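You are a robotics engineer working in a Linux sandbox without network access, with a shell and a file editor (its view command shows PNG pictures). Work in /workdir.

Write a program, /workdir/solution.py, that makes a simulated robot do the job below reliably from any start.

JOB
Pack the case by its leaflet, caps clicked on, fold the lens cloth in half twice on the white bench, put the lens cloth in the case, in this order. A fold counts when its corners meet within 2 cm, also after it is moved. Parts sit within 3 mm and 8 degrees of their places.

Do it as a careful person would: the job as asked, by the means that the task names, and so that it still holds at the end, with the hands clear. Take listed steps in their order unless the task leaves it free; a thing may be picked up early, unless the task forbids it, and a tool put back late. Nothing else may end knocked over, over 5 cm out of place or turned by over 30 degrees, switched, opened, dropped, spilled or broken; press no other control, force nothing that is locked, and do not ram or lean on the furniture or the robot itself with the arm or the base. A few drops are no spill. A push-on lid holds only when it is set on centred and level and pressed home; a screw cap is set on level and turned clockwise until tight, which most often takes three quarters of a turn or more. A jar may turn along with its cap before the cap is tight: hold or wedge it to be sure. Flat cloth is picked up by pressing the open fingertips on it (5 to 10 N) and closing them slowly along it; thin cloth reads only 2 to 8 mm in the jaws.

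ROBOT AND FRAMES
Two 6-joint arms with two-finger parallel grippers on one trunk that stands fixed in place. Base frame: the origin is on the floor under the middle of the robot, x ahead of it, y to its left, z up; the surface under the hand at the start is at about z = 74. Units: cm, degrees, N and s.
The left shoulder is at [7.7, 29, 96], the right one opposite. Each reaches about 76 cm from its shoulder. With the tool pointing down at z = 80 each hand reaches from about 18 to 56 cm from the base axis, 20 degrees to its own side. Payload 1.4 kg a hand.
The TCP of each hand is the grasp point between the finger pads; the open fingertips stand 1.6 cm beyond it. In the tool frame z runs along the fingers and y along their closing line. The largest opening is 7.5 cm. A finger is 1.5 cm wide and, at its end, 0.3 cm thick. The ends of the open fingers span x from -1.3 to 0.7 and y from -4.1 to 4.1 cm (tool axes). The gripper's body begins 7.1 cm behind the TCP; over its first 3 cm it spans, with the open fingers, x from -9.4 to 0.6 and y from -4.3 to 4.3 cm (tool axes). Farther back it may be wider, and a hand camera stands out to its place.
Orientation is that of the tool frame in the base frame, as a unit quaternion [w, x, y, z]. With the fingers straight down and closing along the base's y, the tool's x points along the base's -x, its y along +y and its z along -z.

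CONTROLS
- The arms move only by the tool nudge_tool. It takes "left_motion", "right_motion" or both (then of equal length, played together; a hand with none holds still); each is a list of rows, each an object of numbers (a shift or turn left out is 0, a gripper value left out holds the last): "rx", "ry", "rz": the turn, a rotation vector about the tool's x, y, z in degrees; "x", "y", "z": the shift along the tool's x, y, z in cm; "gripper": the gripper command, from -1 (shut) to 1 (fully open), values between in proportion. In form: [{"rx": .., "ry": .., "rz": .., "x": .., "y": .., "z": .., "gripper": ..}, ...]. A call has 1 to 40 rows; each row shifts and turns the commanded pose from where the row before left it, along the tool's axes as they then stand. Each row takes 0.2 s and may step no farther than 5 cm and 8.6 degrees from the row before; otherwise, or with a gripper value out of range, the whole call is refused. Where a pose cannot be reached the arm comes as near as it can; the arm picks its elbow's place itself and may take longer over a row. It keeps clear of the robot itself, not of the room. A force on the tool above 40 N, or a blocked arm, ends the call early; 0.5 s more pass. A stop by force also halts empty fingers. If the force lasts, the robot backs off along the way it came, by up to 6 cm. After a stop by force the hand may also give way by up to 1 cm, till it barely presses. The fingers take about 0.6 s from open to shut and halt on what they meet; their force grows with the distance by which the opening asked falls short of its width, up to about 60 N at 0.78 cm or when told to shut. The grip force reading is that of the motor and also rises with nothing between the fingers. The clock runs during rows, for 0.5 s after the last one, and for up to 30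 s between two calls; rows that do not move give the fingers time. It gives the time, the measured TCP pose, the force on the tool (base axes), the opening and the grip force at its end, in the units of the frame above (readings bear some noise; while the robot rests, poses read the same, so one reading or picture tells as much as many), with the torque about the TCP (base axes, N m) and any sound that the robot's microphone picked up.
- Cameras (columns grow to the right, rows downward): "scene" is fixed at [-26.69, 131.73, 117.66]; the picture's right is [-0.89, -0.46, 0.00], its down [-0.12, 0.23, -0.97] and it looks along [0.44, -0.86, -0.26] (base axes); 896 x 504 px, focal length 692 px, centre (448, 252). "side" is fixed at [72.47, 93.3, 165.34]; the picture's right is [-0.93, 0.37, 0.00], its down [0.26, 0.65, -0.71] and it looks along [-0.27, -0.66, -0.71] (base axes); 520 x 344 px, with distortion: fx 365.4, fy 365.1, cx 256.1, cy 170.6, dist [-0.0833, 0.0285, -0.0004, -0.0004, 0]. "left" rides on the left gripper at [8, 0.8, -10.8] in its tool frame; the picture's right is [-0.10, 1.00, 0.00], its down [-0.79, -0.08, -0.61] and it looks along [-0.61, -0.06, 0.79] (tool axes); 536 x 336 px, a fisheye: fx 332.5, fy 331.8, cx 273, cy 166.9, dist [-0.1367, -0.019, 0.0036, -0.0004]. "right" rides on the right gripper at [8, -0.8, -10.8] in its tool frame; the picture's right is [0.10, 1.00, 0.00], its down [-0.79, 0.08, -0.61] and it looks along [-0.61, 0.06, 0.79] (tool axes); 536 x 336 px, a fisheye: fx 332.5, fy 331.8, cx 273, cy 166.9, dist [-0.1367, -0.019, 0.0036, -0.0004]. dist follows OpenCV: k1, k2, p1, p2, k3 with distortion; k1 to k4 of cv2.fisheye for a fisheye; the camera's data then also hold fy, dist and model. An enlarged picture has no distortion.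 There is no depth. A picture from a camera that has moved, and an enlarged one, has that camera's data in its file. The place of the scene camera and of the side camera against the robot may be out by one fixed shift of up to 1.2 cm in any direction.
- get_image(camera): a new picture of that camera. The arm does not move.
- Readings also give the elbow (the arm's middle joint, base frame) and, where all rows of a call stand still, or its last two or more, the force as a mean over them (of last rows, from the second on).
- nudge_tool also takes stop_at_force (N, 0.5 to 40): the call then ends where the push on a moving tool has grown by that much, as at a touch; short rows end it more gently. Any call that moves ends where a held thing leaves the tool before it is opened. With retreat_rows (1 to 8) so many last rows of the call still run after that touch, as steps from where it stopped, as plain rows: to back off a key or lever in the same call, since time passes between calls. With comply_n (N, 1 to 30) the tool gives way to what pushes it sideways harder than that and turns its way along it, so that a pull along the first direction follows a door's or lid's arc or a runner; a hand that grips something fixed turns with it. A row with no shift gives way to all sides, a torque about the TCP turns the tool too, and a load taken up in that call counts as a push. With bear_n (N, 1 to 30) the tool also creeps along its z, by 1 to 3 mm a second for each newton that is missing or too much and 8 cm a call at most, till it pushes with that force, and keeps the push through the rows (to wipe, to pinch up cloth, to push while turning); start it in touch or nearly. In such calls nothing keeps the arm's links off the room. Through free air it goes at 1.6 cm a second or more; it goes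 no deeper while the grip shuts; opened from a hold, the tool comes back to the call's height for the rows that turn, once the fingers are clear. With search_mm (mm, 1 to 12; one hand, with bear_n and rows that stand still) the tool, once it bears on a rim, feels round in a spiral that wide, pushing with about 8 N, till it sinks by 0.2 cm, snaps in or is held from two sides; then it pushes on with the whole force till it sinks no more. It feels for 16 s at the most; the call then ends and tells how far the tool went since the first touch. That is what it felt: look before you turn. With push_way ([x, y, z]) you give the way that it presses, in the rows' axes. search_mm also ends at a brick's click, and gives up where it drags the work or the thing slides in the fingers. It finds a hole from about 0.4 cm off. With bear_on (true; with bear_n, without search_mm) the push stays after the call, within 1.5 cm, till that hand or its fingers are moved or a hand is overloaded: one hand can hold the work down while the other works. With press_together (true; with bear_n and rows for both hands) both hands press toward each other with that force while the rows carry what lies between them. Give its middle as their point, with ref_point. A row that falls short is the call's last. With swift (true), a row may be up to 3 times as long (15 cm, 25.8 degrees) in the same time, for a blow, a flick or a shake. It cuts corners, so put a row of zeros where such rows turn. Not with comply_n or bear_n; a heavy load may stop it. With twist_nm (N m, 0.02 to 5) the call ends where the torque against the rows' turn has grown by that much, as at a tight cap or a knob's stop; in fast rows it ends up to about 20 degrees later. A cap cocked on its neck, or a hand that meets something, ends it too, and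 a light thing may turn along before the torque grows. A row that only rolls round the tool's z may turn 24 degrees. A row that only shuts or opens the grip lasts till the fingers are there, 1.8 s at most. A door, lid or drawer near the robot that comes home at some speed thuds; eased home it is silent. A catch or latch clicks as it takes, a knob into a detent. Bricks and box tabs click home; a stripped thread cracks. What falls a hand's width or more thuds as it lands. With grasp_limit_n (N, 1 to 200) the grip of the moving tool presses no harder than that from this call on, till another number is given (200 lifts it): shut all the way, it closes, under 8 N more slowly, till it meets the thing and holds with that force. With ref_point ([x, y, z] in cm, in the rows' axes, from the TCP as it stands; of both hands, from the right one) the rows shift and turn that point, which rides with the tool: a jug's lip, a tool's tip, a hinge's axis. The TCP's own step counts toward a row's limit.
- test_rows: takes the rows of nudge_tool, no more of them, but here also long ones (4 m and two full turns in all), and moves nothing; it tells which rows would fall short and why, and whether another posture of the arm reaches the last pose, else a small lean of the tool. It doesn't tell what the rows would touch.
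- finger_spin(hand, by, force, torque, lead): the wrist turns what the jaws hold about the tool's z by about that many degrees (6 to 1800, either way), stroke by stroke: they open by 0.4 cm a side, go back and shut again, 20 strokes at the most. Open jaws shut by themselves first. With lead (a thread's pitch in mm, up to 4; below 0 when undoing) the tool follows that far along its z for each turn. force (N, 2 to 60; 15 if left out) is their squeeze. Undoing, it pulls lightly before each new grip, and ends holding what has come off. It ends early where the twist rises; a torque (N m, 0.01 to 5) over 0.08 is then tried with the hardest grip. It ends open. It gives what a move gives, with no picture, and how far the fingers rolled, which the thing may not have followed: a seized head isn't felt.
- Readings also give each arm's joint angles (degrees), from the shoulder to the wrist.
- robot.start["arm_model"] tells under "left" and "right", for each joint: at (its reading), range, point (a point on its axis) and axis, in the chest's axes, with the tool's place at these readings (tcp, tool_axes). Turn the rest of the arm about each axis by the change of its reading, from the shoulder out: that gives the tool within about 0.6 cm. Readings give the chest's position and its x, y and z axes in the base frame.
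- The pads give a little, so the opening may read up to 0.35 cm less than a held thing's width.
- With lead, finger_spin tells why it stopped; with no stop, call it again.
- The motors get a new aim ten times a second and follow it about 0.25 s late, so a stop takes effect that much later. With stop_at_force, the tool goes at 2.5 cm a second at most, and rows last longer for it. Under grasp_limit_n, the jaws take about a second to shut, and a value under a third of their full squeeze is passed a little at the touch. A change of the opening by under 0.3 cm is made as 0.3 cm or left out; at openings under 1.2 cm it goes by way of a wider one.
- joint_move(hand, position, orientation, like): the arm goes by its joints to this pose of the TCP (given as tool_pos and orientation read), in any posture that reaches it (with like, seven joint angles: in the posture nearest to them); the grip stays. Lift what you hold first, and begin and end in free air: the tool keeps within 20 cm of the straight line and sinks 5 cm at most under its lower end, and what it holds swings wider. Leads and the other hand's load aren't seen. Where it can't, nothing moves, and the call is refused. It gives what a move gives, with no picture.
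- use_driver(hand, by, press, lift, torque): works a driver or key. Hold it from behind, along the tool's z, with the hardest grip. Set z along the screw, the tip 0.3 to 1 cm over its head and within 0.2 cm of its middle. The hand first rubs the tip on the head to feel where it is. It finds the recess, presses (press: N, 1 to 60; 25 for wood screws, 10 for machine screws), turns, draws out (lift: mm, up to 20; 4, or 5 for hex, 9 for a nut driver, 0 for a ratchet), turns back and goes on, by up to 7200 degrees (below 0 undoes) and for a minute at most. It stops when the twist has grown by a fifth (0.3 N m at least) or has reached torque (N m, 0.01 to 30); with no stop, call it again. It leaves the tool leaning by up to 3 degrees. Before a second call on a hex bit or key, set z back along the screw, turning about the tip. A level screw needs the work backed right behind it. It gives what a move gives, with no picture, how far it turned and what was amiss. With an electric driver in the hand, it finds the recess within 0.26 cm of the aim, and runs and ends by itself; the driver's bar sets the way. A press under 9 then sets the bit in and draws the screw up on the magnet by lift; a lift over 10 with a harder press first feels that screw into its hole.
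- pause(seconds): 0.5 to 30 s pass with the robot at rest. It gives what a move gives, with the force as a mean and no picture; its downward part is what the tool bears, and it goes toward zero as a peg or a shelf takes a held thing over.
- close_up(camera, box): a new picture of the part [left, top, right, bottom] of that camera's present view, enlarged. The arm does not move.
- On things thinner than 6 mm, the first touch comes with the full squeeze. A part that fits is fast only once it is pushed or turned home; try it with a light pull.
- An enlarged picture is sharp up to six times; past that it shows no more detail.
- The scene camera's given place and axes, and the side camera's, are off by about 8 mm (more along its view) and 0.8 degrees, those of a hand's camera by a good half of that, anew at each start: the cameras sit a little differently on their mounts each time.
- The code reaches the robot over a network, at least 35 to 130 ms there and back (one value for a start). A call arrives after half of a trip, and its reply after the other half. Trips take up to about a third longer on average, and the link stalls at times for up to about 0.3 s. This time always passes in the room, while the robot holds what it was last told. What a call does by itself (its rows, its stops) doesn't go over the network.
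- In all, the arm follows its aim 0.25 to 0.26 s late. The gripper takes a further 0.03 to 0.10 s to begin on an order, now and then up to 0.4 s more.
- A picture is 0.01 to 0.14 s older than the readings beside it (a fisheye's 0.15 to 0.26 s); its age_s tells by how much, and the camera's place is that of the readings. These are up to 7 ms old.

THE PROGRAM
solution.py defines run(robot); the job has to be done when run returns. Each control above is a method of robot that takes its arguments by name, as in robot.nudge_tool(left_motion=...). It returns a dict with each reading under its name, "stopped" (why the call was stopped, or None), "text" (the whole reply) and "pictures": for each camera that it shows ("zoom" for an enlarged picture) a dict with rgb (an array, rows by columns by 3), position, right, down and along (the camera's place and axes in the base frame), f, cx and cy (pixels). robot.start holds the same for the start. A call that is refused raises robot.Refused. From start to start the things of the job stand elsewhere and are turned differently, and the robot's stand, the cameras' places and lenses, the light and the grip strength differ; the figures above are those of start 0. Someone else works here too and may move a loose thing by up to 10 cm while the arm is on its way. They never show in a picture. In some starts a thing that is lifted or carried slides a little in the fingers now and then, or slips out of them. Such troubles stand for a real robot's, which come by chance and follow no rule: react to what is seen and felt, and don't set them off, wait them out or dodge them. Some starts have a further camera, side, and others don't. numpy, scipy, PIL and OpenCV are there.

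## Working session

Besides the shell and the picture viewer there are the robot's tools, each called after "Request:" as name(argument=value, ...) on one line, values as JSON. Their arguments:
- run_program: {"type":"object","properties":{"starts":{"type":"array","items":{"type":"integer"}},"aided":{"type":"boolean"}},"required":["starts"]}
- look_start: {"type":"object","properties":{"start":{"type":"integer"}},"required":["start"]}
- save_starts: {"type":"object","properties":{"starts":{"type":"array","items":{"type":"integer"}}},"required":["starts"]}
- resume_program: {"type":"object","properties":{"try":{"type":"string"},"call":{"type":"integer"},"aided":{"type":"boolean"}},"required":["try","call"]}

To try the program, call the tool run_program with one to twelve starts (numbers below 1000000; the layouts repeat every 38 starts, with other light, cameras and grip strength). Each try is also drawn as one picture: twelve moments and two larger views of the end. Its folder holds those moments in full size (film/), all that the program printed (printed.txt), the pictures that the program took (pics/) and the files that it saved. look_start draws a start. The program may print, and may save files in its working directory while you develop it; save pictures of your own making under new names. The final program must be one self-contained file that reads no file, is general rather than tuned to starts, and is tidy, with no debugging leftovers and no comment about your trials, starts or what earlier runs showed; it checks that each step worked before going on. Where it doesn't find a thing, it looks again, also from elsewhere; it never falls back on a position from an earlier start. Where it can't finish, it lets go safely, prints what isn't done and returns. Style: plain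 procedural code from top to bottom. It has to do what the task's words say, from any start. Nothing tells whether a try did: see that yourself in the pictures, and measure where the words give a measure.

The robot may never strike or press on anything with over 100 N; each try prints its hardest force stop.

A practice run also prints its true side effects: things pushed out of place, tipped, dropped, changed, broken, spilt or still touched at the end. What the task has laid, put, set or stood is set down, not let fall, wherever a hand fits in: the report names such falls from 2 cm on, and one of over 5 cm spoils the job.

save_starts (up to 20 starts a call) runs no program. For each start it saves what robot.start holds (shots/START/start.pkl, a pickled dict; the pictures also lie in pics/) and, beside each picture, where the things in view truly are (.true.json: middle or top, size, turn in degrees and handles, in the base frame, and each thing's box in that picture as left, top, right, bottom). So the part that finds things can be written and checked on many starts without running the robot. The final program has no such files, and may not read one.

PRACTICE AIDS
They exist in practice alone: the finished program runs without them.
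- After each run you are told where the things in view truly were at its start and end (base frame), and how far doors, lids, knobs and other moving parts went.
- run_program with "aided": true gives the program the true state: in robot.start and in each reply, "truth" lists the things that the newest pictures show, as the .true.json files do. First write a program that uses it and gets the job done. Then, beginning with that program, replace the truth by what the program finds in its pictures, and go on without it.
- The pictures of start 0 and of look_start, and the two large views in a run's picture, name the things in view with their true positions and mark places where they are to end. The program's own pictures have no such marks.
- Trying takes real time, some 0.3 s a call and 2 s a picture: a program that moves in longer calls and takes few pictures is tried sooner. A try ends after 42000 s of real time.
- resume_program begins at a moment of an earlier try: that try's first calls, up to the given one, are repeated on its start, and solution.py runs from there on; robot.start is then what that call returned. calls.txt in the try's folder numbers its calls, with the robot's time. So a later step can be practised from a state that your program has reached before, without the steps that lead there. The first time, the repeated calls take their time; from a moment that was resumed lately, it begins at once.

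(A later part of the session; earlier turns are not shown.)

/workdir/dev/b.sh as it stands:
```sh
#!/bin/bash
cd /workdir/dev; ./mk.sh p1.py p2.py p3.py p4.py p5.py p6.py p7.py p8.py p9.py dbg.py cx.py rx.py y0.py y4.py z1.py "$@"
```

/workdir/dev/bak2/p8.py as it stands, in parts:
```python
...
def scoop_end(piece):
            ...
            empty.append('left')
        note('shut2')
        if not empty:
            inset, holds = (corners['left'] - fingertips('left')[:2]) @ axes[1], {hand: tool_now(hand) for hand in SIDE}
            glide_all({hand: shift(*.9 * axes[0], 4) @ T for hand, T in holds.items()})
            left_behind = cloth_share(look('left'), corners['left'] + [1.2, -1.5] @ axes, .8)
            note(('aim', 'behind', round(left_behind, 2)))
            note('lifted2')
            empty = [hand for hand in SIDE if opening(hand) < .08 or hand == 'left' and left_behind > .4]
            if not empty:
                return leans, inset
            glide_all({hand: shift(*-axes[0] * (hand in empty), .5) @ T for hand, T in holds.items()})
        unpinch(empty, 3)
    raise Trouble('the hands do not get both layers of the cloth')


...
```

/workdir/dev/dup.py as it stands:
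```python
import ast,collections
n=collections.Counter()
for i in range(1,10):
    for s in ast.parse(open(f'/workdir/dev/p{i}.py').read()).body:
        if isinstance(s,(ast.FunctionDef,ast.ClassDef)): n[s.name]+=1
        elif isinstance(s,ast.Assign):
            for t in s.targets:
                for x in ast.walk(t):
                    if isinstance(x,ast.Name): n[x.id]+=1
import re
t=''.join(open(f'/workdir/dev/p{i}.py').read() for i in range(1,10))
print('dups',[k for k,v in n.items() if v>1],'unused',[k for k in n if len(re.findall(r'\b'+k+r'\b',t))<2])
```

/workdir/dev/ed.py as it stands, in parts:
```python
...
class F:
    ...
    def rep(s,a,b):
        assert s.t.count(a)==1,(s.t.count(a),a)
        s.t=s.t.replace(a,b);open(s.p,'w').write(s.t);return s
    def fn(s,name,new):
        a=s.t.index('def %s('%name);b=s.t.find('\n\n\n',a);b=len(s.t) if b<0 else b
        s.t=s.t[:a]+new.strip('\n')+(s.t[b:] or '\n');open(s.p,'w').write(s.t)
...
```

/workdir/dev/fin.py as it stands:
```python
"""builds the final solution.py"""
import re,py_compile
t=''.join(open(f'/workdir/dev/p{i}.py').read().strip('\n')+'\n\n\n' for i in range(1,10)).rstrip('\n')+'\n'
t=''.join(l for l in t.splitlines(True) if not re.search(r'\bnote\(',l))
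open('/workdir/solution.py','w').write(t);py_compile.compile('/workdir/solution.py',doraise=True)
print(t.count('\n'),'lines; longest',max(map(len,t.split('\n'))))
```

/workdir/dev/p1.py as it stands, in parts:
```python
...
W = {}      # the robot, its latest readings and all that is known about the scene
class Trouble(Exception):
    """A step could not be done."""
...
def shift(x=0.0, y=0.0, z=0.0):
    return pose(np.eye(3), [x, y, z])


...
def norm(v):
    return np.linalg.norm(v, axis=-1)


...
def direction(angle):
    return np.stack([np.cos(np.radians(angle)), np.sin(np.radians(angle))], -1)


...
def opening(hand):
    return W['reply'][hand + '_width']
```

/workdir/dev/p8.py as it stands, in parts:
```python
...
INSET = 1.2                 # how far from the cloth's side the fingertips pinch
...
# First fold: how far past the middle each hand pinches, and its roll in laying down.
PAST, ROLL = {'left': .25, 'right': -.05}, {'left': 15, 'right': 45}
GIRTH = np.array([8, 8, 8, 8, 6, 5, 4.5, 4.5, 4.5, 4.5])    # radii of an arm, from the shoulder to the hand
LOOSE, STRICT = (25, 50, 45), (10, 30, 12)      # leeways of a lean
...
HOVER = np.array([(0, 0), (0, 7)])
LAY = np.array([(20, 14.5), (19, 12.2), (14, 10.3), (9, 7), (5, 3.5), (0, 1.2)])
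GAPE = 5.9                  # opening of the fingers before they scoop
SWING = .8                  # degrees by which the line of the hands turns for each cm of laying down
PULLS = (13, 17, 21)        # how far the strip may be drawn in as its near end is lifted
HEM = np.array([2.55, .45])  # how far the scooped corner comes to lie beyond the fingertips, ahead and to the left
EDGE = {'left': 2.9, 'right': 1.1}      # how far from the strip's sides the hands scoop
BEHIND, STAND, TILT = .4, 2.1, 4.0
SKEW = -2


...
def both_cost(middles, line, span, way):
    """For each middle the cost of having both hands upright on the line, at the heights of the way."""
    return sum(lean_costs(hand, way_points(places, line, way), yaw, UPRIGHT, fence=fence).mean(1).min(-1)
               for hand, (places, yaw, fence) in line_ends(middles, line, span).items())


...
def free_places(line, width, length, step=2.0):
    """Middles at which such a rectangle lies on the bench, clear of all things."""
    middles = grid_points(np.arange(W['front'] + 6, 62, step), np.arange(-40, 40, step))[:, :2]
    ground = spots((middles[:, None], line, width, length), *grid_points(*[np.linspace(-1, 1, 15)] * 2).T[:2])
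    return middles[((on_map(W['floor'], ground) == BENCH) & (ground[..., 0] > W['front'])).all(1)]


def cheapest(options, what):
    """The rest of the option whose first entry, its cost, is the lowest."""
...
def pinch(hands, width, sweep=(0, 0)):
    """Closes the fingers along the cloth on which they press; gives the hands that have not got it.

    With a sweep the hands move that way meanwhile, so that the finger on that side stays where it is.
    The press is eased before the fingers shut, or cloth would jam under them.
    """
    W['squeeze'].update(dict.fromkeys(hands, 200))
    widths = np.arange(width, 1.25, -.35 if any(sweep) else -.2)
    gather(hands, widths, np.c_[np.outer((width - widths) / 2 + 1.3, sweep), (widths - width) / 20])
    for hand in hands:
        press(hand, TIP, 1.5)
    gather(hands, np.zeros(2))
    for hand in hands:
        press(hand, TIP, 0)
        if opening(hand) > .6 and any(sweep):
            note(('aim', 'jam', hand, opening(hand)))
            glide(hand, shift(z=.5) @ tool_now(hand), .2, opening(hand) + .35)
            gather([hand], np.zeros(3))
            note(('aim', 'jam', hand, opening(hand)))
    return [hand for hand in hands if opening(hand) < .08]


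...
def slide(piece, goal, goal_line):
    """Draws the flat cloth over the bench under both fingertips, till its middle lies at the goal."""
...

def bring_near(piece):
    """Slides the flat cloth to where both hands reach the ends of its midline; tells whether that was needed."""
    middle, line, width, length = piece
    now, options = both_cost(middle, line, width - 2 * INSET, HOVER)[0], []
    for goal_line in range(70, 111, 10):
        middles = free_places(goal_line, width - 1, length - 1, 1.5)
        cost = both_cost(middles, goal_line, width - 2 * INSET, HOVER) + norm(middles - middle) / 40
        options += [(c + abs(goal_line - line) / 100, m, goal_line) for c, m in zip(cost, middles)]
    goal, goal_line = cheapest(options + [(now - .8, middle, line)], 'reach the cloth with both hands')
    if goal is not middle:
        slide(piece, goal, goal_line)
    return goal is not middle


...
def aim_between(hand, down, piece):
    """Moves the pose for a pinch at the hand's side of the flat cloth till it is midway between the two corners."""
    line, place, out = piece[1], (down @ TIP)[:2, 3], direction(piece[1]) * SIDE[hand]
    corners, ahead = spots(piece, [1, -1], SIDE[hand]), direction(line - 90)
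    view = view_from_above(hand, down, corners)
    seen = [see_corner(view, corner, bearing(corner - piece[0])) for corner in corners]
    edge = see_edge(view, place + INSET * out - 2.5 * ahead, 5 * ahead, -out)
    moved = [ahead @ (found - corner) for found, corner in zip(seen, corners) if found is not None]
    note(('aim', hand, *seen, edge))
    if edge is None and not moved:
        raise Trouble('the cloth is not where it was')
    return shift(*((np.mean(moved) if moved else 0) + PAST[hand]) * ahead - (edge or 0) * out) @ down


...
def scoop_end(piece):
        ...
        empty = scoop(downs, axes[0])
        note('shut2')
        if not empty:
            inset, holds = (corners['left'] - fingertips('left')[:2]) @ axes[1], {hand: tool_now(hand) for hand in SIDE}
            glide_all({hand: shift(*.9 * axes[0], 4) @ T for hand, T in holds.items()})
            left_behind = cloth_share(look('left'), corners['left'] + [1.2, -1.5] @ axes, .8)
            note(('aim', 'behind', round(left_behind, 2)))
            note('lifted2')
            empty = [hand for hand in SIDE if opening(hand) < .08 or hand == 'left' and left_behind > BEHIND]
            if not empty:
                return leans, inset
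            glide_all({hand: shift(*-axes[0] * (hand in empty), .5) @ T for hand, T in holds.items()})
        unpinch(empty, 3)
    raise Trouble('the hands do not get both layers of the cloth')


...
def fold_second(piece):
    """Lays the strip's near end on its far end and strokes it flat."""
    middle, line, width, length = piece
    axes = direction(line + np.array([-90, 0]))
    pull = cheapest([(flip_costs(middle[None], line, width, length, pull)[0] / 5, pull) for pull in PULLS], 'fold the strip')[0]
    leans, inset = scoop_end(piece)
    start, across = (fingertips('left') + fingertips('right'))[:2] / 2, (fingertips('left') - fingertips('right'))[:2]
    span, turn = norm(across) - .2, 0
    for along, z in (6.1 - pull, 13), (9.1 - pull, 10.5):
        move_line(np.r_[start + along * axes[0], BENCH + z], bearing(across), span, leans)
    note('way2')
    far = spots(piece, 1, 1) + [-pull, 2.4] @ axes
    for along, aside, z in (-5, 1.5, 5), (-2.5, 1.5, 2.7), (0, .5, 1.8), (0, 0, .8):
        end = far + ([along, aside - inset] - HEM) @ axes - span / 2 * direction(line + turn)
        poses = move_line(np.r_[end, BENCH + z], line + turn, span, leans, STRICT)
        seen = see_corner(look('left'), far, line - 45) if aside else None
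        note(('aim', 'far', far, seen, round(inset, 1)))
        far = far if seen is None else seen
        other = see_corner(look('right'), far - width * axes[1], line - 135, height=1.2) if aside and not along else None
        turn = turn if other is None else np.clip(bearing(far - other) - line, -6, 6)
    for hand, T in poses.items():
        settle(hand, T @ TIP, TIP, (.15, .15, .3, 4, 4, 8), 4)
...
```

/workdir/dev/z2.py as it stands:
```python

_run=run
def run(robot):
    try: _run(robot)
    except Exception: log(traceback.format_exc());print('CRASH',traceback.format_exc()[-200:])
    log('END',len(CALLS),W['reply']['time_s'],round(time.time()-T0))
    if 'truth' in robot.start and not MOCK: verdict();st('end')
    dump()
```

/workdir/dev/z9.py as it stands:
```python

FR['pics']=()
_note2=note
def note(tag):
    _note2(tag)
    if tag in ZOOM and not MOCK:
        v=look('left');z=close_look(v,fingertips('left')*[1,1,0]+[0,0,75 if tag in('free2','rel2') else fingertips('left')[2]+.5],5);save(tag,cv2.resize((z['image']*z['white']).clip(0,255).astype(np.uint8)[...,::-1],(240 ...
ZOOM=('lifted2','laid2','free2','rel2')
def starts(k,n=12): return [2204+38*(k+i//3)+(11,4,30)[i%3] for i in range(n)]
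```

```bash
cd /workdir/dev; cp p8.py p8_v15.py; cat ed.py; python3 - <<'E'
from ed import F
f=F('p8.py')
f.rep("""PAST, ROLL = {'left': .25, 'right': -.05}, {'left': 15, 'right': 45}
""","""PAST, ROLL = {'left': .17, 'right': -.13}, {'left': 15, 'right': 45}
SKEW = -2                   # degrees by which these pinches are turned, against the shear between the halves
""")
f.rep("""GAPE = 5.9                  # opening of the fingers before they scoop
""","""# Scooping: the opening, how far beyond the cloth's edge the sweeping finger lands, and the lean onto that finger.
GAPE, STAND, TILT = 5.9, 2.1, 4.0
""")
f.rep("""HEM = np.array([2.55, .45])  # how far the scooped corner comes to lie beyond the fingertips, ahead and to the left
""","""# How far a scooped corner comes to lie beyond the fingertips, ahead and to the left. A thin hold has more cloth in it.
HEM = {'thick': np.array([2.55, .45]), 'thin': np.array([2.95, .25])}
""")
f.rep("""BEHIND, STAND, TILT = .4, 2.1, 4.0
SKEW = -2
""","")
f.rep("left_behind > BEHIND","left_behind > .4")
f.rep("""    span, turn = norm(across) - .2, 0
""","""    span, turn, hem = norm(across) - .2, 0, HEM['thin' if opening('left') < .32 else 'thick']
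""")
f.rep("aside - inset] - HEM)","aside - inset] - hem)")
f.rep("""        if opening(hand) > .6 and any(sweep):
""","""        if opening(hand) > .6 and any(sweep):       # a layer is caught under a fingertip
""")
f.fn('bring_near','''def flat_costs(middles, line, width, length):
    """For each middle of the flat cloth, the cost of folding it there; it must not hang over the bench's edge."""
    room = middles[..., 0] - abs(direction(line)) @ [width, length] / 2 - W['front']
    return both_cost(middles, line, width - 2 * INSET, HOVER) + np.exp(-room / 1.2) / 2


def bring_near(piece):
    """Slides the flat cloth to where both hands reach the ends of its midline; tells whether that was needed."""
    middle, line, width, length = piece
    options = [(flat_costs(*piece)[0] - .8, middle, line)]
    for goal_line in range(70, 111, 10):
        middles = free_places(goal_line, width - 1, length - 1, 1.5)
        cost = flat_costs(middles, goal_line, width, length) + norm(middles - middle) / 40
        options += [(c + abs(goal_line - line) / 100, m, goal_line) for c, m in zip(cost, middles)]
    goal, goal_line = cheapest(options, 'reach the cloth with both hands')
    note(('aim', 'near', piece, goal, goal_line, W['front']))
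    if goal is not middle:
        slide(piece, goal, goal_line)
    return goal is not middle
''')
f.rep("""    moved = [ahead @ (found - corner) for found, corner in zip(seen, corners) if found is not None]
    note(('aim', hand, *seen, edge))
    if edge is None and not moved:
        raise Trouble('the cloth is not where it was')
    return shift(*((np.mean(moved) if moved else 0) + PAST[hand]) * ahead - (edge or 0) * out) @ down
""","""    moves = [found - corner for found, corner in zip(seen, corners) if found is not None]
    note(('aim', hand, *seen, edge))
    if edge is None and not moves:
        raise Trouble('the cloth is not where it was')
    if len(moves) == 2 and abs((moves[0] - moves[1]) @ ahead) > 2:      # one of them does not lie flat
        moves = [min(moves, key=lambda move: abs(move @ ahead))]
    moved = np.mean(moves or [np.zeros(2)], 0)
    return shift(*(moved @ ahead + PAST[hand]) * ahead + (moved @ out if edge is None else -edge) * out) @ down
""")
E
python3 dup.py; cat > v.py <<'E'

VAR={}
E
./b.sh z2.py z9.py; timeout 550 python3 mock.py 11 | tail -20
```

```text
import sys
class F:
    def __init__(s,p): s.p='/workdir/dev/'+p;s.t=open(s.p).read()
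    def rep(s,a,b):
        assert s.t.count(a)==1,(s.t.count(a),a)
        s.t=s.t.replace(a,b);open(s.p,'w').write(s.t);return s
    def fn(s,name,new):
        a=s.t.index('def %s('%name);b=s.t.find('\n\n\n',a);b=len(s.t) if b<0 else b
        s.t=s.t[:a]+new.strip('\n')+(s.t[b:] or '\n');open(s.p,'w').write(s.t)
    def add(s,new): s.t=s.t.rstrip('\n')+'\n\n\n'+new.strip('\n')+'\n\n\n';open(s.p,'w').write(s.t)
dups [] unused []
MOCK 11 done 122 calls 311 s sim 72 s real
```

```bash
cd /workdir/dev; python3 fin.py; grep -n -E 'note|truth|print|open\(' ../solution.py | head -20; timeout 550 python3 mock.py 4 | tail
```

```text
2201 lines; longest 139
2199:        print('Not done: %s, as %s.' % (', '.join(to_do) or 'parking the hand', trouble))
Not done: folding the cloth, putting the cloth in the case, as the cloth does not get folded.
MOCK 4 done 558 calls 1311 s sim 395 s real
```

Request:
run_program(starts=[4028,4029,4030,4031,4032,4033,4034,4035,4036,4037,4038,4039], aided=false)

```text
start 4028: the program ran to its end; ended at 968 s after 675 calls; force stops 0; side effects: none; picture: runs/111_start4028/film.png
truly, at the start (base frame, cm): polish tin middle [50.0, -36.8, 75.6], turned -76.0 degrees; eye loupe middle [42.6, -5.4, 75.8], turned 135.0 degrees; lens brush middle [50.4, 5.6, 77.8], turned 85.0 degrees; dust blower middle [42.1, -26.5, 78.6], turned -91.0 degrees; swab tube middle [42.6, -18.0, 77.5], turned 134.0 degrees; lens cleaner middle [36.1, -23.1, 78.1], turned 18.0 degrees; cleaner cap middle [33.7, 13.6, 75.3], turned 55.0 degrees; swab cap middle [43.3, 4.5, 74.7], turned -6.0 degrees; polish cap middle [34.0, -12.3, 74.6], turned -91.0 degrees; lens cloth middle [58.3, 26.6, 74.0], its own corners [[41.6, 38.7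, 74.1], [46.1, 10.9, 74.1], [74.1, 14.9, 74.1], [69.6, 42.7, 74.1]], 100% lying open; white bench top [64.0, 3.5, 74.0], turned -90.0 degrees; case top [58.0, -20.9, 74.5], turned -90.0 degrees; blue case middle [58.0, -14.5, 75.2], turned -90.0 degrees
truly, at the end (base frame, cm): polish tin middle [51.8, -1.9, 76.1], turned -17.0 degrees; eye loupe middle [51.8, -8.0, 76.3], turned 145.0 degrees; lens brush middle [58.1, -1.9, 78.3], turned 64.0 degrees; dust blower middle [58.0, -8.1, 79.1], turned -71.0 degrees; swab tube middle [64.1, -2.0, 77.9], turned 135.0 degrees; lens cleaner middle [64.3, -8.1, 78.6], turned -23.0 degrees; cleaner cap middle [64.3, -8.1, 82.0], turned 15.0 degrees; swab cap middle [64.1, -2.0, 81.2], turned -26.0 degrees; polish cap middle [51.8, -1.9, 77.5], turned -81.0 degrees; lens cloth middle [59.0, -21.7, 75.1], its own corners [[51.6, -28.2, 74.7], [51.4, -27.6, 75.6], [52.8, -28.3, 75.8], [52.3, -27.5, 74.6]], 25% lying open; white bench top [64.0, 3.5, 74.0], turned -90.0 degrees; case top [58.0, -20.9, 74.5], turned -90.0 degrees

start 4029: the program ran to its end; ended at 1086 s after 735 calls; force stops 0; side effects: none; picture: runs/111_start4029/film.png
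truly, at the start (base frame, cm): polish tin middle [42.4, -23.5, 75.6], turned -41.0 degrees; eye loupe middle [42.0, -5.8, 75.8], turned 174.0 degrees; lens brush middle [38.9, 3.1, 77.8], turned -133.0 degrees; dust blower middle [56.3, -32.5, 78.6], turned 122.0 degrees; swab tube middle [37.0, 11.0, 77.5], turned -70.0 degrees; lens cleaner middle [44.4, 10.0, 78.1], turned 159.0 degrees; cleaner cap middle [44.2, 3.6, 75.3], turned 179.0 degrees; swab cap middle [35.8, -3.3, 74.7], turned -80.0 degrees; polish cap middle [31.0, -17.1, 74.6], turned -64.0 degrees; lens cloth middle [51.8, 36.0, 74.0], its own corners [[31.9, 41.9, 74.1], [45.4, 17.2, 74.1], [70.5, 30.3, 74.1], [57.1, 55.0, 74.1]], 100% lying open; white bench top [64.0, 8.5, 74.0], turned -90.0 degrees; case top [58.0, -15.9, 74.5], turned -90.0 degrees; blue case middle [58.0, -9.5, 75.2], turned -90.0 degrees
truly, at the end (base frame, cm): polish tin middle [51.9, 3.2, 76.1], turned -15.0 degrees; eye loupe middle [51.8, -3.1, 76.3], turned -176.0 degrees; lens brush middle [58.0, 3.2, 78.3], turned -112.0 degrees; dust blower middle [58.0, -3.0, 79.1], turned 152.0 degrees; swab tube middle [64.2, 3.1, 77.9], turned -40.0 degrees; lens cleaner middle [64.3, -3.1, 78.6], turned 119.0 degrees; cleaner cap middle [64.3, -3.1, 82.0], turned 159.0 degrees; swab cap middle [64.2, 3.1, 81.2], turned -40.0 degrees; polish cap middle [51.9, 3.2, 77.5], turned -34.0 degrees; lens cloth middle [57.3, -15.3, 75.2], its own corners [[50.3, -21.5, 74.7], [49.6, -21.3, 75.4], [51.2, -22.1, 75.7], [50.6, -20.8, 74.6]], 25% lying open; white bench top [64.0, 8.5, 74.0], turned -90.0 degrees; case top [58.0, -15.9, 74.5], turned -90.0 degrees

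start 4030: the program ran to its end; ended at 963 s after 606 calls; force stops 0; side effects: none; picture: runs/111_start4030/film.png
truly, at the start (base frame, cm): polish tin middle [32.6, -22.6, 75.6], turned 166.0 degrees; eye loupe middle [41.4, -40.7, 75.8], turned 97.0 degrees; lens brush middle [21.5, -10.8, 77.8], turned -116.0 degrees; dust blower middle [25.6, -33.8, 78.6], turned 62.0 degrees; swab tube middle [23.6, 0.8, 77.5], turned -37.0 degrees; lens cleaner middle [33.2, -13.3, 78.1], turned -110.0 degrees; cleaner cap middle [32.9, 4.2, 75.3], turned -62.0 degrees; swab cap middle [28.1, -8.2, 74.7], turned 176.0 degrees; polish cap middle [24.5, -19.0, 74.6], turned 15.0 degrees; lens cloth middle [42.8, 28.2, 74.0], its own corners [[23.9, 36.8, 74.1], [33.8, 10.5, 74.1], [60.5, 19.9, 74.1], [50.7, 46.2, 74.1]], 100% lying open; white bench top [54.0, 3.5, 74.0], turned -90.0 degrees; case top [48.0, -20.9, 74.5], turned -90.0 degrees; blue case middle [48.0, -14.5, 75.2], turned -90.0 degrees; leaflet middle [74.6, -13.3, 87.3], turned -86.0 degrees
truly, at the end (base frame, cm): polish tin middle [41.8, -1.9, 76.1], turned -176.0 degrees; eye loupe middle [41.8, -8.0, 76.3], turned 156.0 degrees; lens brush middle [48.0, -1.8, 78.3], turned -7.0 degrees; dust blower middle [48.0, -8.1, 79.1], turned 162.0 degrees; swab tube middle [54.2, -2.0, 77.9], turned -115.0 degrees; lens cleaner middle [54.3, -8.1, 78.6], turned -120.0 degrees; cleaner cap middle [54.3, -8.1, 82.0], turned -92.0 degrees; swab cap middle [54.2, -2.0, 81.2], turned -134.0 degrees; polish cap middle [41.8, -1.9, 77.5], turned 54.0 degrees; lens cloth middle [48.0, -21.5, 75.3], its own corners [[41.9, -29.0, 74.7], [41.0, -27.7, 75.7], [42.2, -28.3, 75.8],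 [42.6, -28.6, 74.6]], 24% lying open; white bench top [54.0, 3.5, 74.0], turned -90.0 degrees; case top [48.0, -20.9, 74.5], turned -90.0 degrees

start 4031: the program ran to its end; ended at 943 s after 615 calls; force stops 0; side effects: none; picture: runs/111_start4031/film.png
truly, at the start (base frame, cm): polish tin middle [36.9, -25.2, 75.6], turned 74.0 degrees; eye loupe middle [28.5, -16.0, 75.8], turned 165.0 degrees; lens brush middle [30.0, -2.8, 77.8], turned -88.0 degrees; dust blower middle [41.2, -35.3, 78.6], turned -59.0 degrees; swab tube middle [30.7, -26.0, 77.5], turned 82.0 degrees; lens cleaner middle [38.5, -1.5, 78.1], turned 165.0 degrees; cleaner cap middle [30.7, 6.8, 75.3], turned -12.0 degrees; swab cap middle [35.6, -8.3, 74.7], turned -61.0 degrees; polish cap middle [35.6, -15.6, 74.6], turned 8.0 degrees; lens cloth middle [47.3, 30.1, 74.0], its own corners [[30.4, 42.0, 74.1], [35.3, 14.3, 74.1], [63.3, 18.6, 74.1], [58.5, 46.3, 74.1]], 100% lying open; white bench top [59.0, 3.5, 74.0], turned -90.0 degrees; case top [53.0, -20.9, 74.5], turned -90.0 degrees; blue case middle [53.0, -14.5, 75.2], turned -90.0 degrees
truly, at the end (base frame, cm): polish tin middle [46.8, -1.8, 76.1], turned 113.0 degrees; eye loupe middle [46.8, -8.0, 76.3], turned 145.0 degrees; lens brush middle [53.1, -1.9, 78.3], turned -119.0 degrees; dust blower middle [53.0, -8.1, 79.1], turned -30.0 degrees; swab tube middle [59.3, -1.9, 77.9], turned 21.0 degrees; lens cleaner middle [59.3, -8.1, 78.6], turned 144.0 degrees; cleaner cap middle [59.3, -8.1, 82.0], turned -62.0 degrees; swab cap middle [59.3, -1.9, 81.2], turned -102.0 degrees; polish cap middle [46.8, -1.8, 77.5], turned 17.0 degrees; lens cloth middle [53.3, -20.6, 75.2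], its own corners [[47.6, -28.3, 74.7], [46.6, -27.5, 75.4], [47.6, -27.7, 75.7], [48.3, -27.9, 74.6]], 24% lying open; white bench top [59.0, 3.5, 74.0], turned -90.0 degrees; case top [53.0, -20.9, 74.5], turned -90.0 degrees

start 4032: the program ran to its end; ended at 985 s after 619 calls; force stops 0; side effects: none; picture: runs/111_start4032/film.png
truly, at the start (base frame, cm): polish tin middle [31.2, -34.3, 75.6], turned -82.0 degrees; eye loupe middle [37.9, -22.4, 75.8], turned -93.0 degrees; lens brush middle [37.7, -28.2, 77.8], turned 51.0 degrees; dust blower middle [34.0, -43.2, 78.6], turned 106.0 degrees; swab tube middle [38.0, -8.8, 77.5], turned -84.0 degrees; lens cleaner middle [29.7, -26.4, 78.1], turned -116.0 degrees; cleaner cap middle [36.3, -3.0, 75.3], turned 171.0 degrees; swab cap middle [28.4, -4.0, 74.7], turned -64.0 degrees; polish cap middle [29.4, -19.3, 74.6], turned -78.0 degrees; lens cloth middle [47.6, 25.7, 74.0], its own corners [[33.2, 40.5, 74.1], [32.8, 12.4, 74.1], [61.1, 11.4, 74.1], [61.6, 39.5, 74.1]], 100% lying open; white bench top [59.0, -1.5, 74.0], turned -90.0 degrees; case top [53.0, -25.9, 74.5], turned -90.0 degrees; blue case middle [53.0, -19.5, 75.2], turned -90.0 degrees
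truly, at the end (base frame, cm): polish tin middle [46.8, -6.8, 76.1], turned 18.0 degrees; eye loupe middle [46.8, -13.0, 76.3], turned -95.0 degrees; lens brush middle [53.0, -6.9, 78.3], turned 80.0 degrees; dust blower middle [52.9, -13.0, 79.1], turned 155.0 degrees; swab tube middle [59.2, -6.9, 77.9], turned -105.0 degrees; lens cleaner middle [59.2, -13.1, 78.6], turned -167.0 degrees; cleaner cap middle [59.2, -13.1, 82.0], turned 151.0 degrees; swab cap middle [59.2, -6.9, 81.2], turned -125.0 degrees; polish cap middle [46.8, -6.8, 77.5], turned -119.0 degrees; lens cloth middle [53.0, -26.4, 75.2], its own corners [[47.4, -33.5, 74.6], [45.7, -33.5, 75.3], [46.5, -33.2, 75.8], [48.3, -33.0, 74.6]], 26% lying open; white bench top [59.0, -1.5, 74.0], turned -90.0 degrees; case top [53.0, -25.9, 74.5], turned -90.0 degrees; lamp hood middle [47.5, 78.0, 76.8], turned -90.0 degrees

start 4033: the program ran to its end; ended at 1388 s after 853 calls; force stops 0; side effects: none; picture: runs/111_start4033/film.png
truly, at the start (base frame, cm): polish tin middle [38.4, -30.8, 75.6], turned 38.0 degrees; eye loupe middle [37.1, -14.2, 75.8], turned -1.0 degrees; lens brush middle [30.1, -13.9, 77.8], turned -83.0 degrees; dust blower middle [44.8, -44.4, 78.6], turned 178.0 degrees; swab tube middle [28.4, -23.6, 77.5], turned 72.0 degrees; lens cleaner middle [37.7, -4.5, 78.1], turned 145.0 degrees; cleaner cap middle [31.8, 7.7, 75.3], turned 27.0 degrees; swab cap middle [33.0, 2.2, 74.7], turned 22.0 degrees; polish cap middle [36.9, -22.5, 74.6], turned -29.0 degrees; lens cloth middle [47.9, 27.9, 74.0], its own corners [[32.5, 41.6, 74.1], [34.2, 13.5, 74.1], [62.5, 14.7, 74.1], [60.8, 42.8, 74.1]], 100% lying open; white bench top [59.0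, 3.5, 74.0], turned -90.0 degrees; case top [53.0, -20.9, 74.5], turned -90.0 degrees; blue case middle [53.0, -14.5, 75.2], turned -90.0 degrees
truly, at the end (base frame, cm): polish tin middle [46.9, -1.8, 76.1], turned 25.0 degrees; eye loupe middle [46.9, -8.0, 76.3], turned 8.0 degrees; lens brush middle [53.1, -1.9, 78.3], turned -115.0 degrees; dust blower middle [53.0, -8.0, 79.1], turned -132.0 degrees; swab tube middle [59.2, -2.0, 77.9], turned -19.0 degrees; lens cleaner middle [59.3, -8.1, 78.6], turned 121.0 degrees; cleaner cap middle [59.3, -8.1, 82.0], turned -24.0 degrees; swab cap middle [59.2, -2.0, 81.2], turned -17.0 degrees; polish cap middle [46.9, -1.8, 77.5], turned -1.0 degrees; lens cloth middle [52.5, -21.0, 75.3], its own corners [[46.4, -27.9, 74.6], [45.5, -27.6, 75.7], [46.7, -27.9, 75.6], [47.4, -27.5, 74.6]], 24% lying open; white bench top [59.0, 3.5, 74.0], turned -90.0 degrees; case top [53.0, -20.9, 74.5], turned -90.0 degrees

start 4034: the program ran to its end; ended at 1243 s after 923 calls; force stops 0; side effects: none; picture: runs/111_start4034/film.png
truly, at the start (base frame, cm): polish tin middle [41.8, -21.6, 75.6], turned -82.0 degrees; eye loupe middle [39.5, 15.6, 75.8], turned -176.0 degrees; lens brush middle [47.9, -7.6, 77.8], turned -89.0 degrees; dust blower middle [49.9, -42.2, 78.6], turned 51.0 degrees; swab tube middle [46.8, -27.7, 77.5], turned -31.0 degrees; lens cleaner middle [49.0, 2.8, 78.1], turned 37.0 degrees; cleaner cap middle [42.3, 2.3, 75.3], turned 174.0 degrees; swab cap middle [39.9, -7.7, 74.7], turned -107.0 degrees; polish cap middle [47.0, -13.1, 74.6], turned -7.0 degrees; lens cloth middle [54.9, 25.3, 74.0], its own corners [[39.0, 38.5, 74.1], [41.6, 10.4, 74.1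], [69.9, 12.6, 74.1], [67.3, 40.6, 74.1]], 100% lying open; white bench top [69.0, 3.5, 74.0], turned -90.0 degrees; case top [63.0, -20.9, 74.5], turned -90.0 degrees; blue case middle [63.0, -14.5, 75.2], turned -90.0 degrees
truly, at the end (base frame, cm): polish tin middle [56.6, -2.1, 76.1], turned -60.0 degrees; eye loupe middle [56.8, -8.2, 76.3], turned 174.0 degrees; lens brush middle [62.9, -2.1, 78.3], turned -110.0 degrees; dust blower middle [62.9, -8.2, 79.1], turned 91.0 degrees; swab tube middle [69.1, -2.0, 77.9], turned -23.0 degrees; lens cleaner middle [69.0, -8.2, 78.6], turned 23.0 degrees; cleaner cap middle [69.0, -8.2, 82.0], turned 154.0 degrees; swab cap middle [69.1, -2.0, 81.2], turned -138.0 degrees; polish cap middle [56.6, -2.1, 77.5], turned 14.0 degrees; lens cloth middle [64.0, -20.0, 75.1], its own corners [[56.4, -23.9, 74.6], [56.9, -25.4, 74.8], [57.4, -27.9, 74.8], [57.5, -26.7, 74.7]], 28% lying open; white bench top [69.0, 3.5, 74.0], turned -90.0 degrees; case top [62.9, -21.0, 74.5], turned -90.0 degrees

start 4035: the program ran to its end; ended at 965 s after 694 calls; force stops 0; side effects: none; picture: runs/111_start4035/film.png
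truly, at the start (base frame, cm): polish tin middle [43.4, -37.6, 75.6], turned 42.0 degrees; eye loupe middle [34.4, -46.5, 75.8], turned 152.0 degrees; lens brush middle [44.0, -51.9, 77.8], turned -9.0 degrees; dust blower middle [35.2, -36.9, 78.6], turned -162.0 degrees; swab tube middle [35.6, -5.1, 77.5], turned -11.0 degrees; lens cleaner middle [41.9, -13.5, 78.1], turned -81.0 degrees; cleaner cap middle [32.6, -11.4, 75.3], turned 15.0 degrees; swab cap middle [36.3, -22.2, 74.7], turned -86.0 degrees; polish cap middle [42.9, -28.5, 74.6], turned -90.0 degrees; lens cloth middle [51.3, 12.5, 74.0], its own corners [[39.1, 29.1, 74.1], [34.8, 1.3, 74.1], [62.7, -3.5, 74.1], [67.0, 24.3, 74.1]], 100% lying open; white bench top [64.0, -11.5, 74.0], turned -90.0 degrees; case top [58.0, -35.9, 74.5], turned -90.0 degrees; blue case middle [58.0, -29.5, 75.2], turned -90.0 degrees
truly, at the end (base frame, cm): polish tin middle [51.8, -16.8, 76.1], turned 112.0 degrees; eye loupe middle [51.8, -23.0, 76.3], turned -138.0 degrees; lens brush middle [58.0, -16.9, 78.3], turned 30.0 degrees; dust blower middle [58.0, -23.0, 79.1], turned -142.0 degrees; swab tube middle [64.3, -16.9, 77.9], turned -45.0 degrees; lens cleaner middle [64.1, -23.1, 78.6], turned -99.0 degrees; cleaner cap middle [64.1, -23.1, 82.0], turned -45.0 degrees; swab cap middle [64.3, -16.9, 81.2], turned -126.0 degrees; polish cap middle [51.8, -16.8, 77.5], turned -100.0 degrees; lens cloth middle [57.1, -35.5, 75.1], its own corners [[48.7, -40.9, 75.3], [51.0, -40.2, 75.8], [52.1, -43.0, 74.6], [48.9, -39.7, 74.6]], 26% lying open; white bench top [64.0, -11.5, 74.0], turned -90.0 degrees; case top [58.0, -35.9, 74.5], turned -90.0 degrees; spot lens middle [42.5, 71.5, 74.5], turned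 -90.0 degrees; lamp hood middle [52.5, 68.0, 76.8], turned -90.0 degrees

start 4036: the program ran to its end; ended at 1116 s after 714 calls; force stops 0; side effects: none; picture: runs/111_start4036/film.png
truly, at the start (base frame, cm): polish tin middle [41.1, -10.8, 75.6], turned -3.0 degrees; eye loupe middle [34.8, -17.7, 75.8], turned 104.0 degrees; lens brush middle [42.3, -1.6, 77.8], turned 65.0 degrees; dust blower middle [47.3, -39.2, 78.6], turned 63.0 degrees; swab tube middle [33.3, -25.3, 77.5], turned -130.0 degrees; lens cleaner middle [42.4, -24.7, 78.1], turned -38.0 degrees; cleaner cap middle [41.7, 9.1, 75.3], turned -91.0 degrees; swab cap middle [32.6, 3.0, 74.7], turned 162.0 degrees; polish cap middle [43.9, -18.2, 74.6], turned 85.0 degrees; lens cloth middle [54.9, 33.3, 74.0], its own corners [[37.9, 45.0, 74.1], [43.1, 17.3, 74.1], [71.0, 22.0, 74.1], [65.9, 49.7, 74.1]], 100% lying open; white bench top [64.0, 8.5, 74.0], turned -90.0 degrees; case top [58.0, -15.9, 74.5], turned -90.0 degrees; blue case middle [58.0, -9.5, 75.2], turned -90.0 degrees
truly, at the end (base frame, cm): polish tin middle [51.8, 3.2, 76.1], turned 16.0 degrees; eye loupe middle [51.8, -3.0, 76.3], turned 137.0 degrees; lens brush middle [58.0, 3.0, 78.3], turned 73.0 degrees; dust blower middle [58.0, -3.1, 79.1], turned 101.0 degrees; swab tube middle [64.2, 3.0, 77.9], turned -81.0 degrees; lens cleaner middle [64.2, -3.1, 78.6], turned -22.0 degrees; cleaner cap middle [64.2, -3.1, 82.0], turned -120.0 degrees; swab cap middle [64.2, 3.0, 81.2], turned -153.0 degrees; polish cap middle [51.8, 3.2, 77.5], turned 114.0 degrees; lens cloth middle [58.4, -15.4, 75.1], its own corners [[51.4, -21.3, 74.6], [49.9, -20.7, 74.9], [51.4, -21.5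, 75.9], [52.4, -21.2, 74.6]], 26% lying open; white bench top [64.0, 8.5, 74.0], turned -90.0 degrees; case top [58.0, -15.9, 74.5], turned -90.0 degrees

start 4037: the program ran to its end; ended at 936 s after 644 calls; force stops 0; side effects: none; picture: runs/111_start4037/film.png
truly, at the start (base frame, cm): polish tin middle [53.3, -41.5, 75.6], turned -95.0 degrees; eye loupe middle [44.3, -42.1, 75.8], turned -132.0 degrees; lens brush middle [38.7, -37.8, 77.8], turned -90.0 degrees; dust blower middle [41.2, -32.2, 78.6], turned -104.0 degrees; swab tube middle [43.7, -1.0, 77.5], turned 175.0 degrees; lens cleaner middle [43.8, -10.0, 78.1], turned -67.0 degrees; cleaner cap middle [37.1, -3.0, 75.3], turned 165.0 degrees; swab cap middle [37.5, -13.6, 74.7], turned -15.0 degrees; polish cap middle [40.8, -20.0, 74.6], turned -3.0 degrees; lens cloth middle [46.6, 22.4, 74.0], its own corners [[30.4, 35.2, 74.1], [33.7, 7.2, 74.1], [61.9, 10.1, 74.1], [58.6, 38.0, 74.1]], 100% lying open; white bench top [64.0, -1.5, 74.0], turned -90.0 degrees; case top [58.0, -25.9, 74.5], turned -90.0 degrees; blue case middle [58.0, -19.5, 75.2], turned -90.0 degrees
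truly, at the end (base frame, cm): polish tin middle [51.9, -6.8, 76.1], turned -51.0 degrees; eye loupe middle [51.8, -13.0, 76.3], turned -73.0 degrees; lens brush middle [58.1, -6.9, 78.3], turned -61.0 degrees; dust blower middle [58.0, -13.1, 79.1], turned -125.0 degrees; swab tube middle [64.2, -7.0, 77.9], turned 138.0 degrees; lens cleaner middle [64.3, -13.1, 78.6], turned -80.0 degrees; cleaner cap middle [64.3, -13.1, 82.0], turned 134.0 degrees; swab cap middle [64.2, -7.0, 81.2], turned -49.0 degrees; polish cap middle [51.9, -6.8, 77.5], turned 15.0 degrees; lens cloth middle [58.2, -26.4, 75.0], its own corners [[51.4, -33.6, 74.6], [50.6, -32.5, 75.5], [51.6, -32.8, 75.3], [52.4, -33.2, 74.6]], 26% lying open; white bench top [64.0, -1.5, 74.0], turned -90.0 degrees; case top [58.0, -25.9, 74.5], turned -90.0 degrees

start 4038: the program ran to its end; ended at 1694 s after 1217 calls; force stops 0; side effects: none; picture: runs/111_start4038/film.png
truly, at the start (base frame, cm): polish tin middle [55.2, -37.2, 75.6], turned -91.0 degrees; eye loupe middle [40.8, -20.8, 75.8], turned 139.0 degrees; lens brush middle [49.8, 3.7, 77.8], turned -177.0 degrees; dust blower middle [47.3, -28.2, 78.6], turned -171.0 degrees; swab tube middle [41.3, -34.6, 77.5], turned 176.0 degrees; lens cleaner middle [48.4, -9.7, 78.1], turned 58.0 degrees; cleaner cap middle [38.2, 10.6, 75.3], turned -22.0 degrees; swab cap middle [43.0, -0.1, 74.7], turned 6.0 degrees; polish cap middle [41.1, -10.1, 74.6], turned 26.0 degrees; lens cloth middle [61.3, 31.5, 74.0], its own corners [[45.8, 45.1, 74.1], [47.6, 17.1, 74.1], [75.9, 18.3, 74.4], [74.2, 46.4, 74.1]], 100% lying open; white bench top [69.0, 8.5, 74.0], turned -90.0 degrees; case top [63.0, -15.9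, 74.5], turned -90.0 degrees; blue case middle [63.0, -9.5, 75.2], turned -90.0 degrees
truly, at the end (base frame, cm): polish tin middle [56.9, 3.0, 76.1], turned -103.0 degrees; eye loupe middle [56.9, -3.1, 76.3], turned 159.0 degrees; lens brush middle [63.2, 2.9, 78.3], turned -177.0 degrees; dust blower middle [63.2, -3.2, 79.1], turned -142.0 degrees; swab tube middle [69.4, 2.9, 77.9], turned -124.0 degrees; lens cleaner middle [69.3, -3.3, 78.6], turned 60.0 degrees; cleaner cap middle [69.3, -3.3, 82.0], turned -53.0 degrees; swab cap middle [69.4, 2.9, 81.2], turned 25.0 degrees; polish cap middle [56.9, 3.0, 77.5], turned 35.0 degrees; lens cloth middle [63.5, -15.5, 75.2], its own corners [[56.0, -21.1, 74.7], [55.6, -21.5, 74.9], [57.3, -22.4, 75.7], [56.9, -20.6, 74.6]], 26% lying open; white bench top [69.0, 8.5, 74.0], turned -90.0 degrees; case top [63.1, -16.0, 74.5], turned -90.0 degrees

start 4039: the program ran to its end; ended at 831 s after 581 calls; force stops 0; side effects: none; picture: runs/111_start4039/film.png
truly, at the start (base frame, cm): polish tin middle [38.0, -22.0, 75.6], turned -149.0 degrees; eye loupe middle [39.4, -46.9, 75.8], turned -65.0 degrees; lens brush middle [28.4, -19.5, 77.8], turned 173.0 degrees; dust blower middle [30.0, -39.6, 78.6], turned -156.0 degrees; swab tube middle [38.0, -32.6, 77.5], turned -173.0 degrees; lens cleaner middle [34.2, -14.1, 78.1], turned 105.0 degrees; cleaner cap middle [33.0, -5.1, 75.3], turned 153.0 degrees; swab cap middle [38.8, -6.2, 74.7], turned -56.0 degrees; polish cap middle [29.2, -28.3, 74.6], turned 79.0 degrees; lens cloth middle [51.2, 20.3, 74.0], its own corners [[39.4, 37.3, 74.1], [34.4, 9.7, 74.1], [62.2, 4.1, 74.1], [67.3, 31.7, 74.1]], 100% lying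 open; white bench top [59.0, -6.5, 74.0], turned -90.0 degrees; case top [53.0, -30.9, 74.5], turned -90.0 degrees; blue case middle [53.0, -24.5, 75.2], turned -90.0 degrees
truly, at the end (base frame, cm): polish tin middle [46.9, -11.8, 76.1], turned -119.0 degrees; eye loupe middle [46.8, -18.0, 76.3], turned -15.0 degrees; lens brush middle [53.0, -12.0, 78.3], turned 132.0 degrees; dust blower middle [53.0, -18.2, 79.1], turned -97.0 degrees; swab tube middle [59.3, -12.0, 77.9], turned -162.0 degrees; lens cleaner middle [59.2, -18.1, 78.6], turned 87.0 degrees; cleaner cap middle [59.2, -18.1, 82.0], turned 122.0 degrees; swab cap middle [59.3, -12.0, 81.2], turned -57.0 degrees; polish cap middle [46.9, -11.8, 77.5], turned 38.0 degrees; lens cloth middle [52.3, -30.9, 75.3], its own corners [[45.0, -36.9, 74.7], [45.1, -37.7, 75.5], [46.7, -37.9, 76.0], [45.4, -36.0, 74.6]], 24% lying open; white bench top [59.0, -6.5, 74.0], turned -90.0 degrees; case top [53.0, -30.9, 74.5], turned -90.0 degrees; lamp hood middle [47.5, 73.0, 76.8], turned -90.0 degrees; spot lens middle [37.5, 76.5, 74.5], turned -90.0 degrees
```

```bash
cd /workdir; ls runs/111_start4034; grep -l 'own corners' -r runs/111_start4034 | head; cat runs/111_*/printed.txt; cat > dev/gp.py <<'E'
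import sys,re,numpy as np
for l in sys.stdin:
    n=np.array(re.findall(r'-?\d+\.?\d*',l),float)
    if len(n)<13: continue
    c=n[1:13].reshape(4,3);D=c[:,None]-c;d=np.linalg.norm(D,axis=-1);e=np.linalg.norm(D[...,:2],axis=-1)
    print(int(n[0]),'L%d'%(n[0]%38),'max %.2f xy %.2f | adjacent %.2f xy %.2f | from mean %.2f'%(d.max(),e.max(),max(d[i,i-1] for i in range(4)),max(e[i,i-1] for i in range(4)),np.linalg.norm(c-c.mean(0),axis=1).max()))
E
python3 dev/gp.py <<'E'
4028 [[51.6, -28.2, 74.7], [51.4, -27.6, 75.6], [52.8, -28.3, 75.8], [52.3, -27.5, 74.6]]
4029 [[50.3, -21.5, 74.7], [49.6, -21.3, 75.4], [51.2, -22.1, 75.7], [50.6, -20.8, 74.6]]
4030 [[41.9, -29.0, 74.7], [41.0, -27.7, 75.7], [42.2, -28.3, 75.8], [42.6, -28.6, 74.6]]
4031 [[47.6, -28.3, 74.7], [46.6, -27.5, 75.4], [47.6, -27.7, 75.7], [48.3, -27.9, 74.6]]
4032 [[47.4, -33.5, 74.6], [45.7, -33.5, 75.3], [46.5, -33.2, 75.8], [48.3, -33.0, 74.6]]
4033 [[46.4, -27.9, 74.6], [45.5, -27.6, 75.7], [46.7, -27.9, 75.6], [47.4, -27.5, 74.6]]
4034 [[56.4, -23.9, 74.6], [56.9, -25.4, 74.8], [57.4, -27.9, 74.8], [57.5, -26.7, 74.7]]
4035 [[48.7, -40.9, 75.3], [51.0, -40.2, 75.8], [52.1, -43.0, 74.6], [48.9, -39.7, 74.6]]
4036 [[51.4, -21.3, 74.6], [49.9, -20.7, 74.9], [51.4, -21.5, 75.9], [52.4, -21.2, 74.6]]
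4037 [[51.4, -33.6, 74.6], [50.6, -32.5, 75.5], [51.6, -32.8, 75.3], [52.4, -33.2, 74.6]]
4038 [[56.0, -21.1, 74.7], [55.6, -21.5, 74.9], [57.3, -22.4, 75.7], [56.9, -20.6, 74.6]]
4039 [[45.0, -36.9, 74.7], [45.1, -37.7, 75.5], [46.7, -37.9, 76.0], [45.4, -36.0, 74.6]]
E
```

```text
calls.txt
film
film.png
pics
printed.txt
solution.py
4028 L0 max 1.63 xy 1.57 | adjacent 1.58 xy 1.57 | from mean 1.07
4029 L1 max 1.81 xy 1.79 | adjacent 1.81 xy 1.79 | from mean 1.19
4030 L2 max 2.14 xy 1.84 | adjacent 1.87 xy 1.58 | from mean 1.26
4031 L3 max 1.92 xy 1.75 | adjacent 1.46 xy 1.28 | from mean 1.03
4032 L4 max 2.74 xy 2.65 | adjacent 2.17 xy 1.81 | from mean 1.44
4033 L5 max 2.20 xy 1.90 | adjacent 1.45 xy 1.24 | from mean 1.16
4034 L6 max 4.13 xy 4.12 | adjacent 3.01 xy 3.01 | from mean 2.18
4035 L7 max 4.60 xy 4.60 | adjacent 4.60 xy 4.60 | from mean 2.85
4036 L8 max 2.57 xy 2.55 | adjacent 1.97 xy 1.70 | from mean 1.46
4037 L9 max 2.13 xy 1.93 | adjacent 1.63 xy 1.36 | from mean 1.16
4038 L10 max 2.15 xy 1.92 | adjacent 2.15 xy 1.92 | from mean 1.50
4039 L11 max 2.69 xy 2.30 | adjacent 2.69 xy 2.30 | from mean 1.60
```

```bash
cd /workdir; tail -5 runs/111_start4034/calls.txt | cut -c1-300; ls runs/111_start4034/pics | tail -12; ls runs/111_start4034/pics | wc -l; cat runs/111_start4034/pics/$(ls runs/111_start4034/pics | grep json | tail -1) | head -c 800; df -h /workdir | tail -1; nproc
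```

```text
919 1232.4 s nudge_tool
920 1232.4 s get_image
921 1235.5 s nudge_tool
922 1235.5 s get_image
923 1243.1 s nudge_tool
930_right.json
930_right.png
949_right.json
949_right.png
952_right.json
952_right.png
954_right.json
954_right.png
977_right.json
977_right.png
979_right.json
979_right.png
656
{"position": [50.85, -11.09, 103.59], "right": [0.991, 0.1324, 0.0169], "down": [0.1023, -0.8346, 0.5413], "along": [0.0858, -0.5347, -0.8406], "f": 332.5, "cx": 273.0, "cy": 166.9, "fy": 331.8, "dist": [-0.1367, -0.019, 0.0036, -0.0004], "model": "fisheye", "age_s": 0.188}/dev/vda        252G   19G   63G  24% /
2
```

```bash
cd /workdir; cat > dev/last.py <<'E'
import cv2,glob,sys,numpy as np
d,a,b=sys.argv[1],int(sys.argv[2]),int(sys.argv[3])
F=sorted(glob.glob('/workdir/runs/%s/pics/*.png'%d),key=lambda f:int(f.split('/')[-1].split('_')[0]))[a:b or None]
I=[]
for f in F:
    im=cv2.resize(cv2.imread(f),(320,200),interpolation=cv2.INTER_AREA);cv2.putText(im,f.split('/')[-1][:-4],(2,14),0,.5,(0,0,255),1);I.append(im)
I+=[I[0]*0]*(-len(I)%5)
cv2.imwrite('/workdir/v/a.png',np.vstack([np.hstack(I[i:i+5]) for i in range(0,len(I),5)]))
E
python3 dev/last.py 111_start4034 -25 0
```

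```text
(no output)
```

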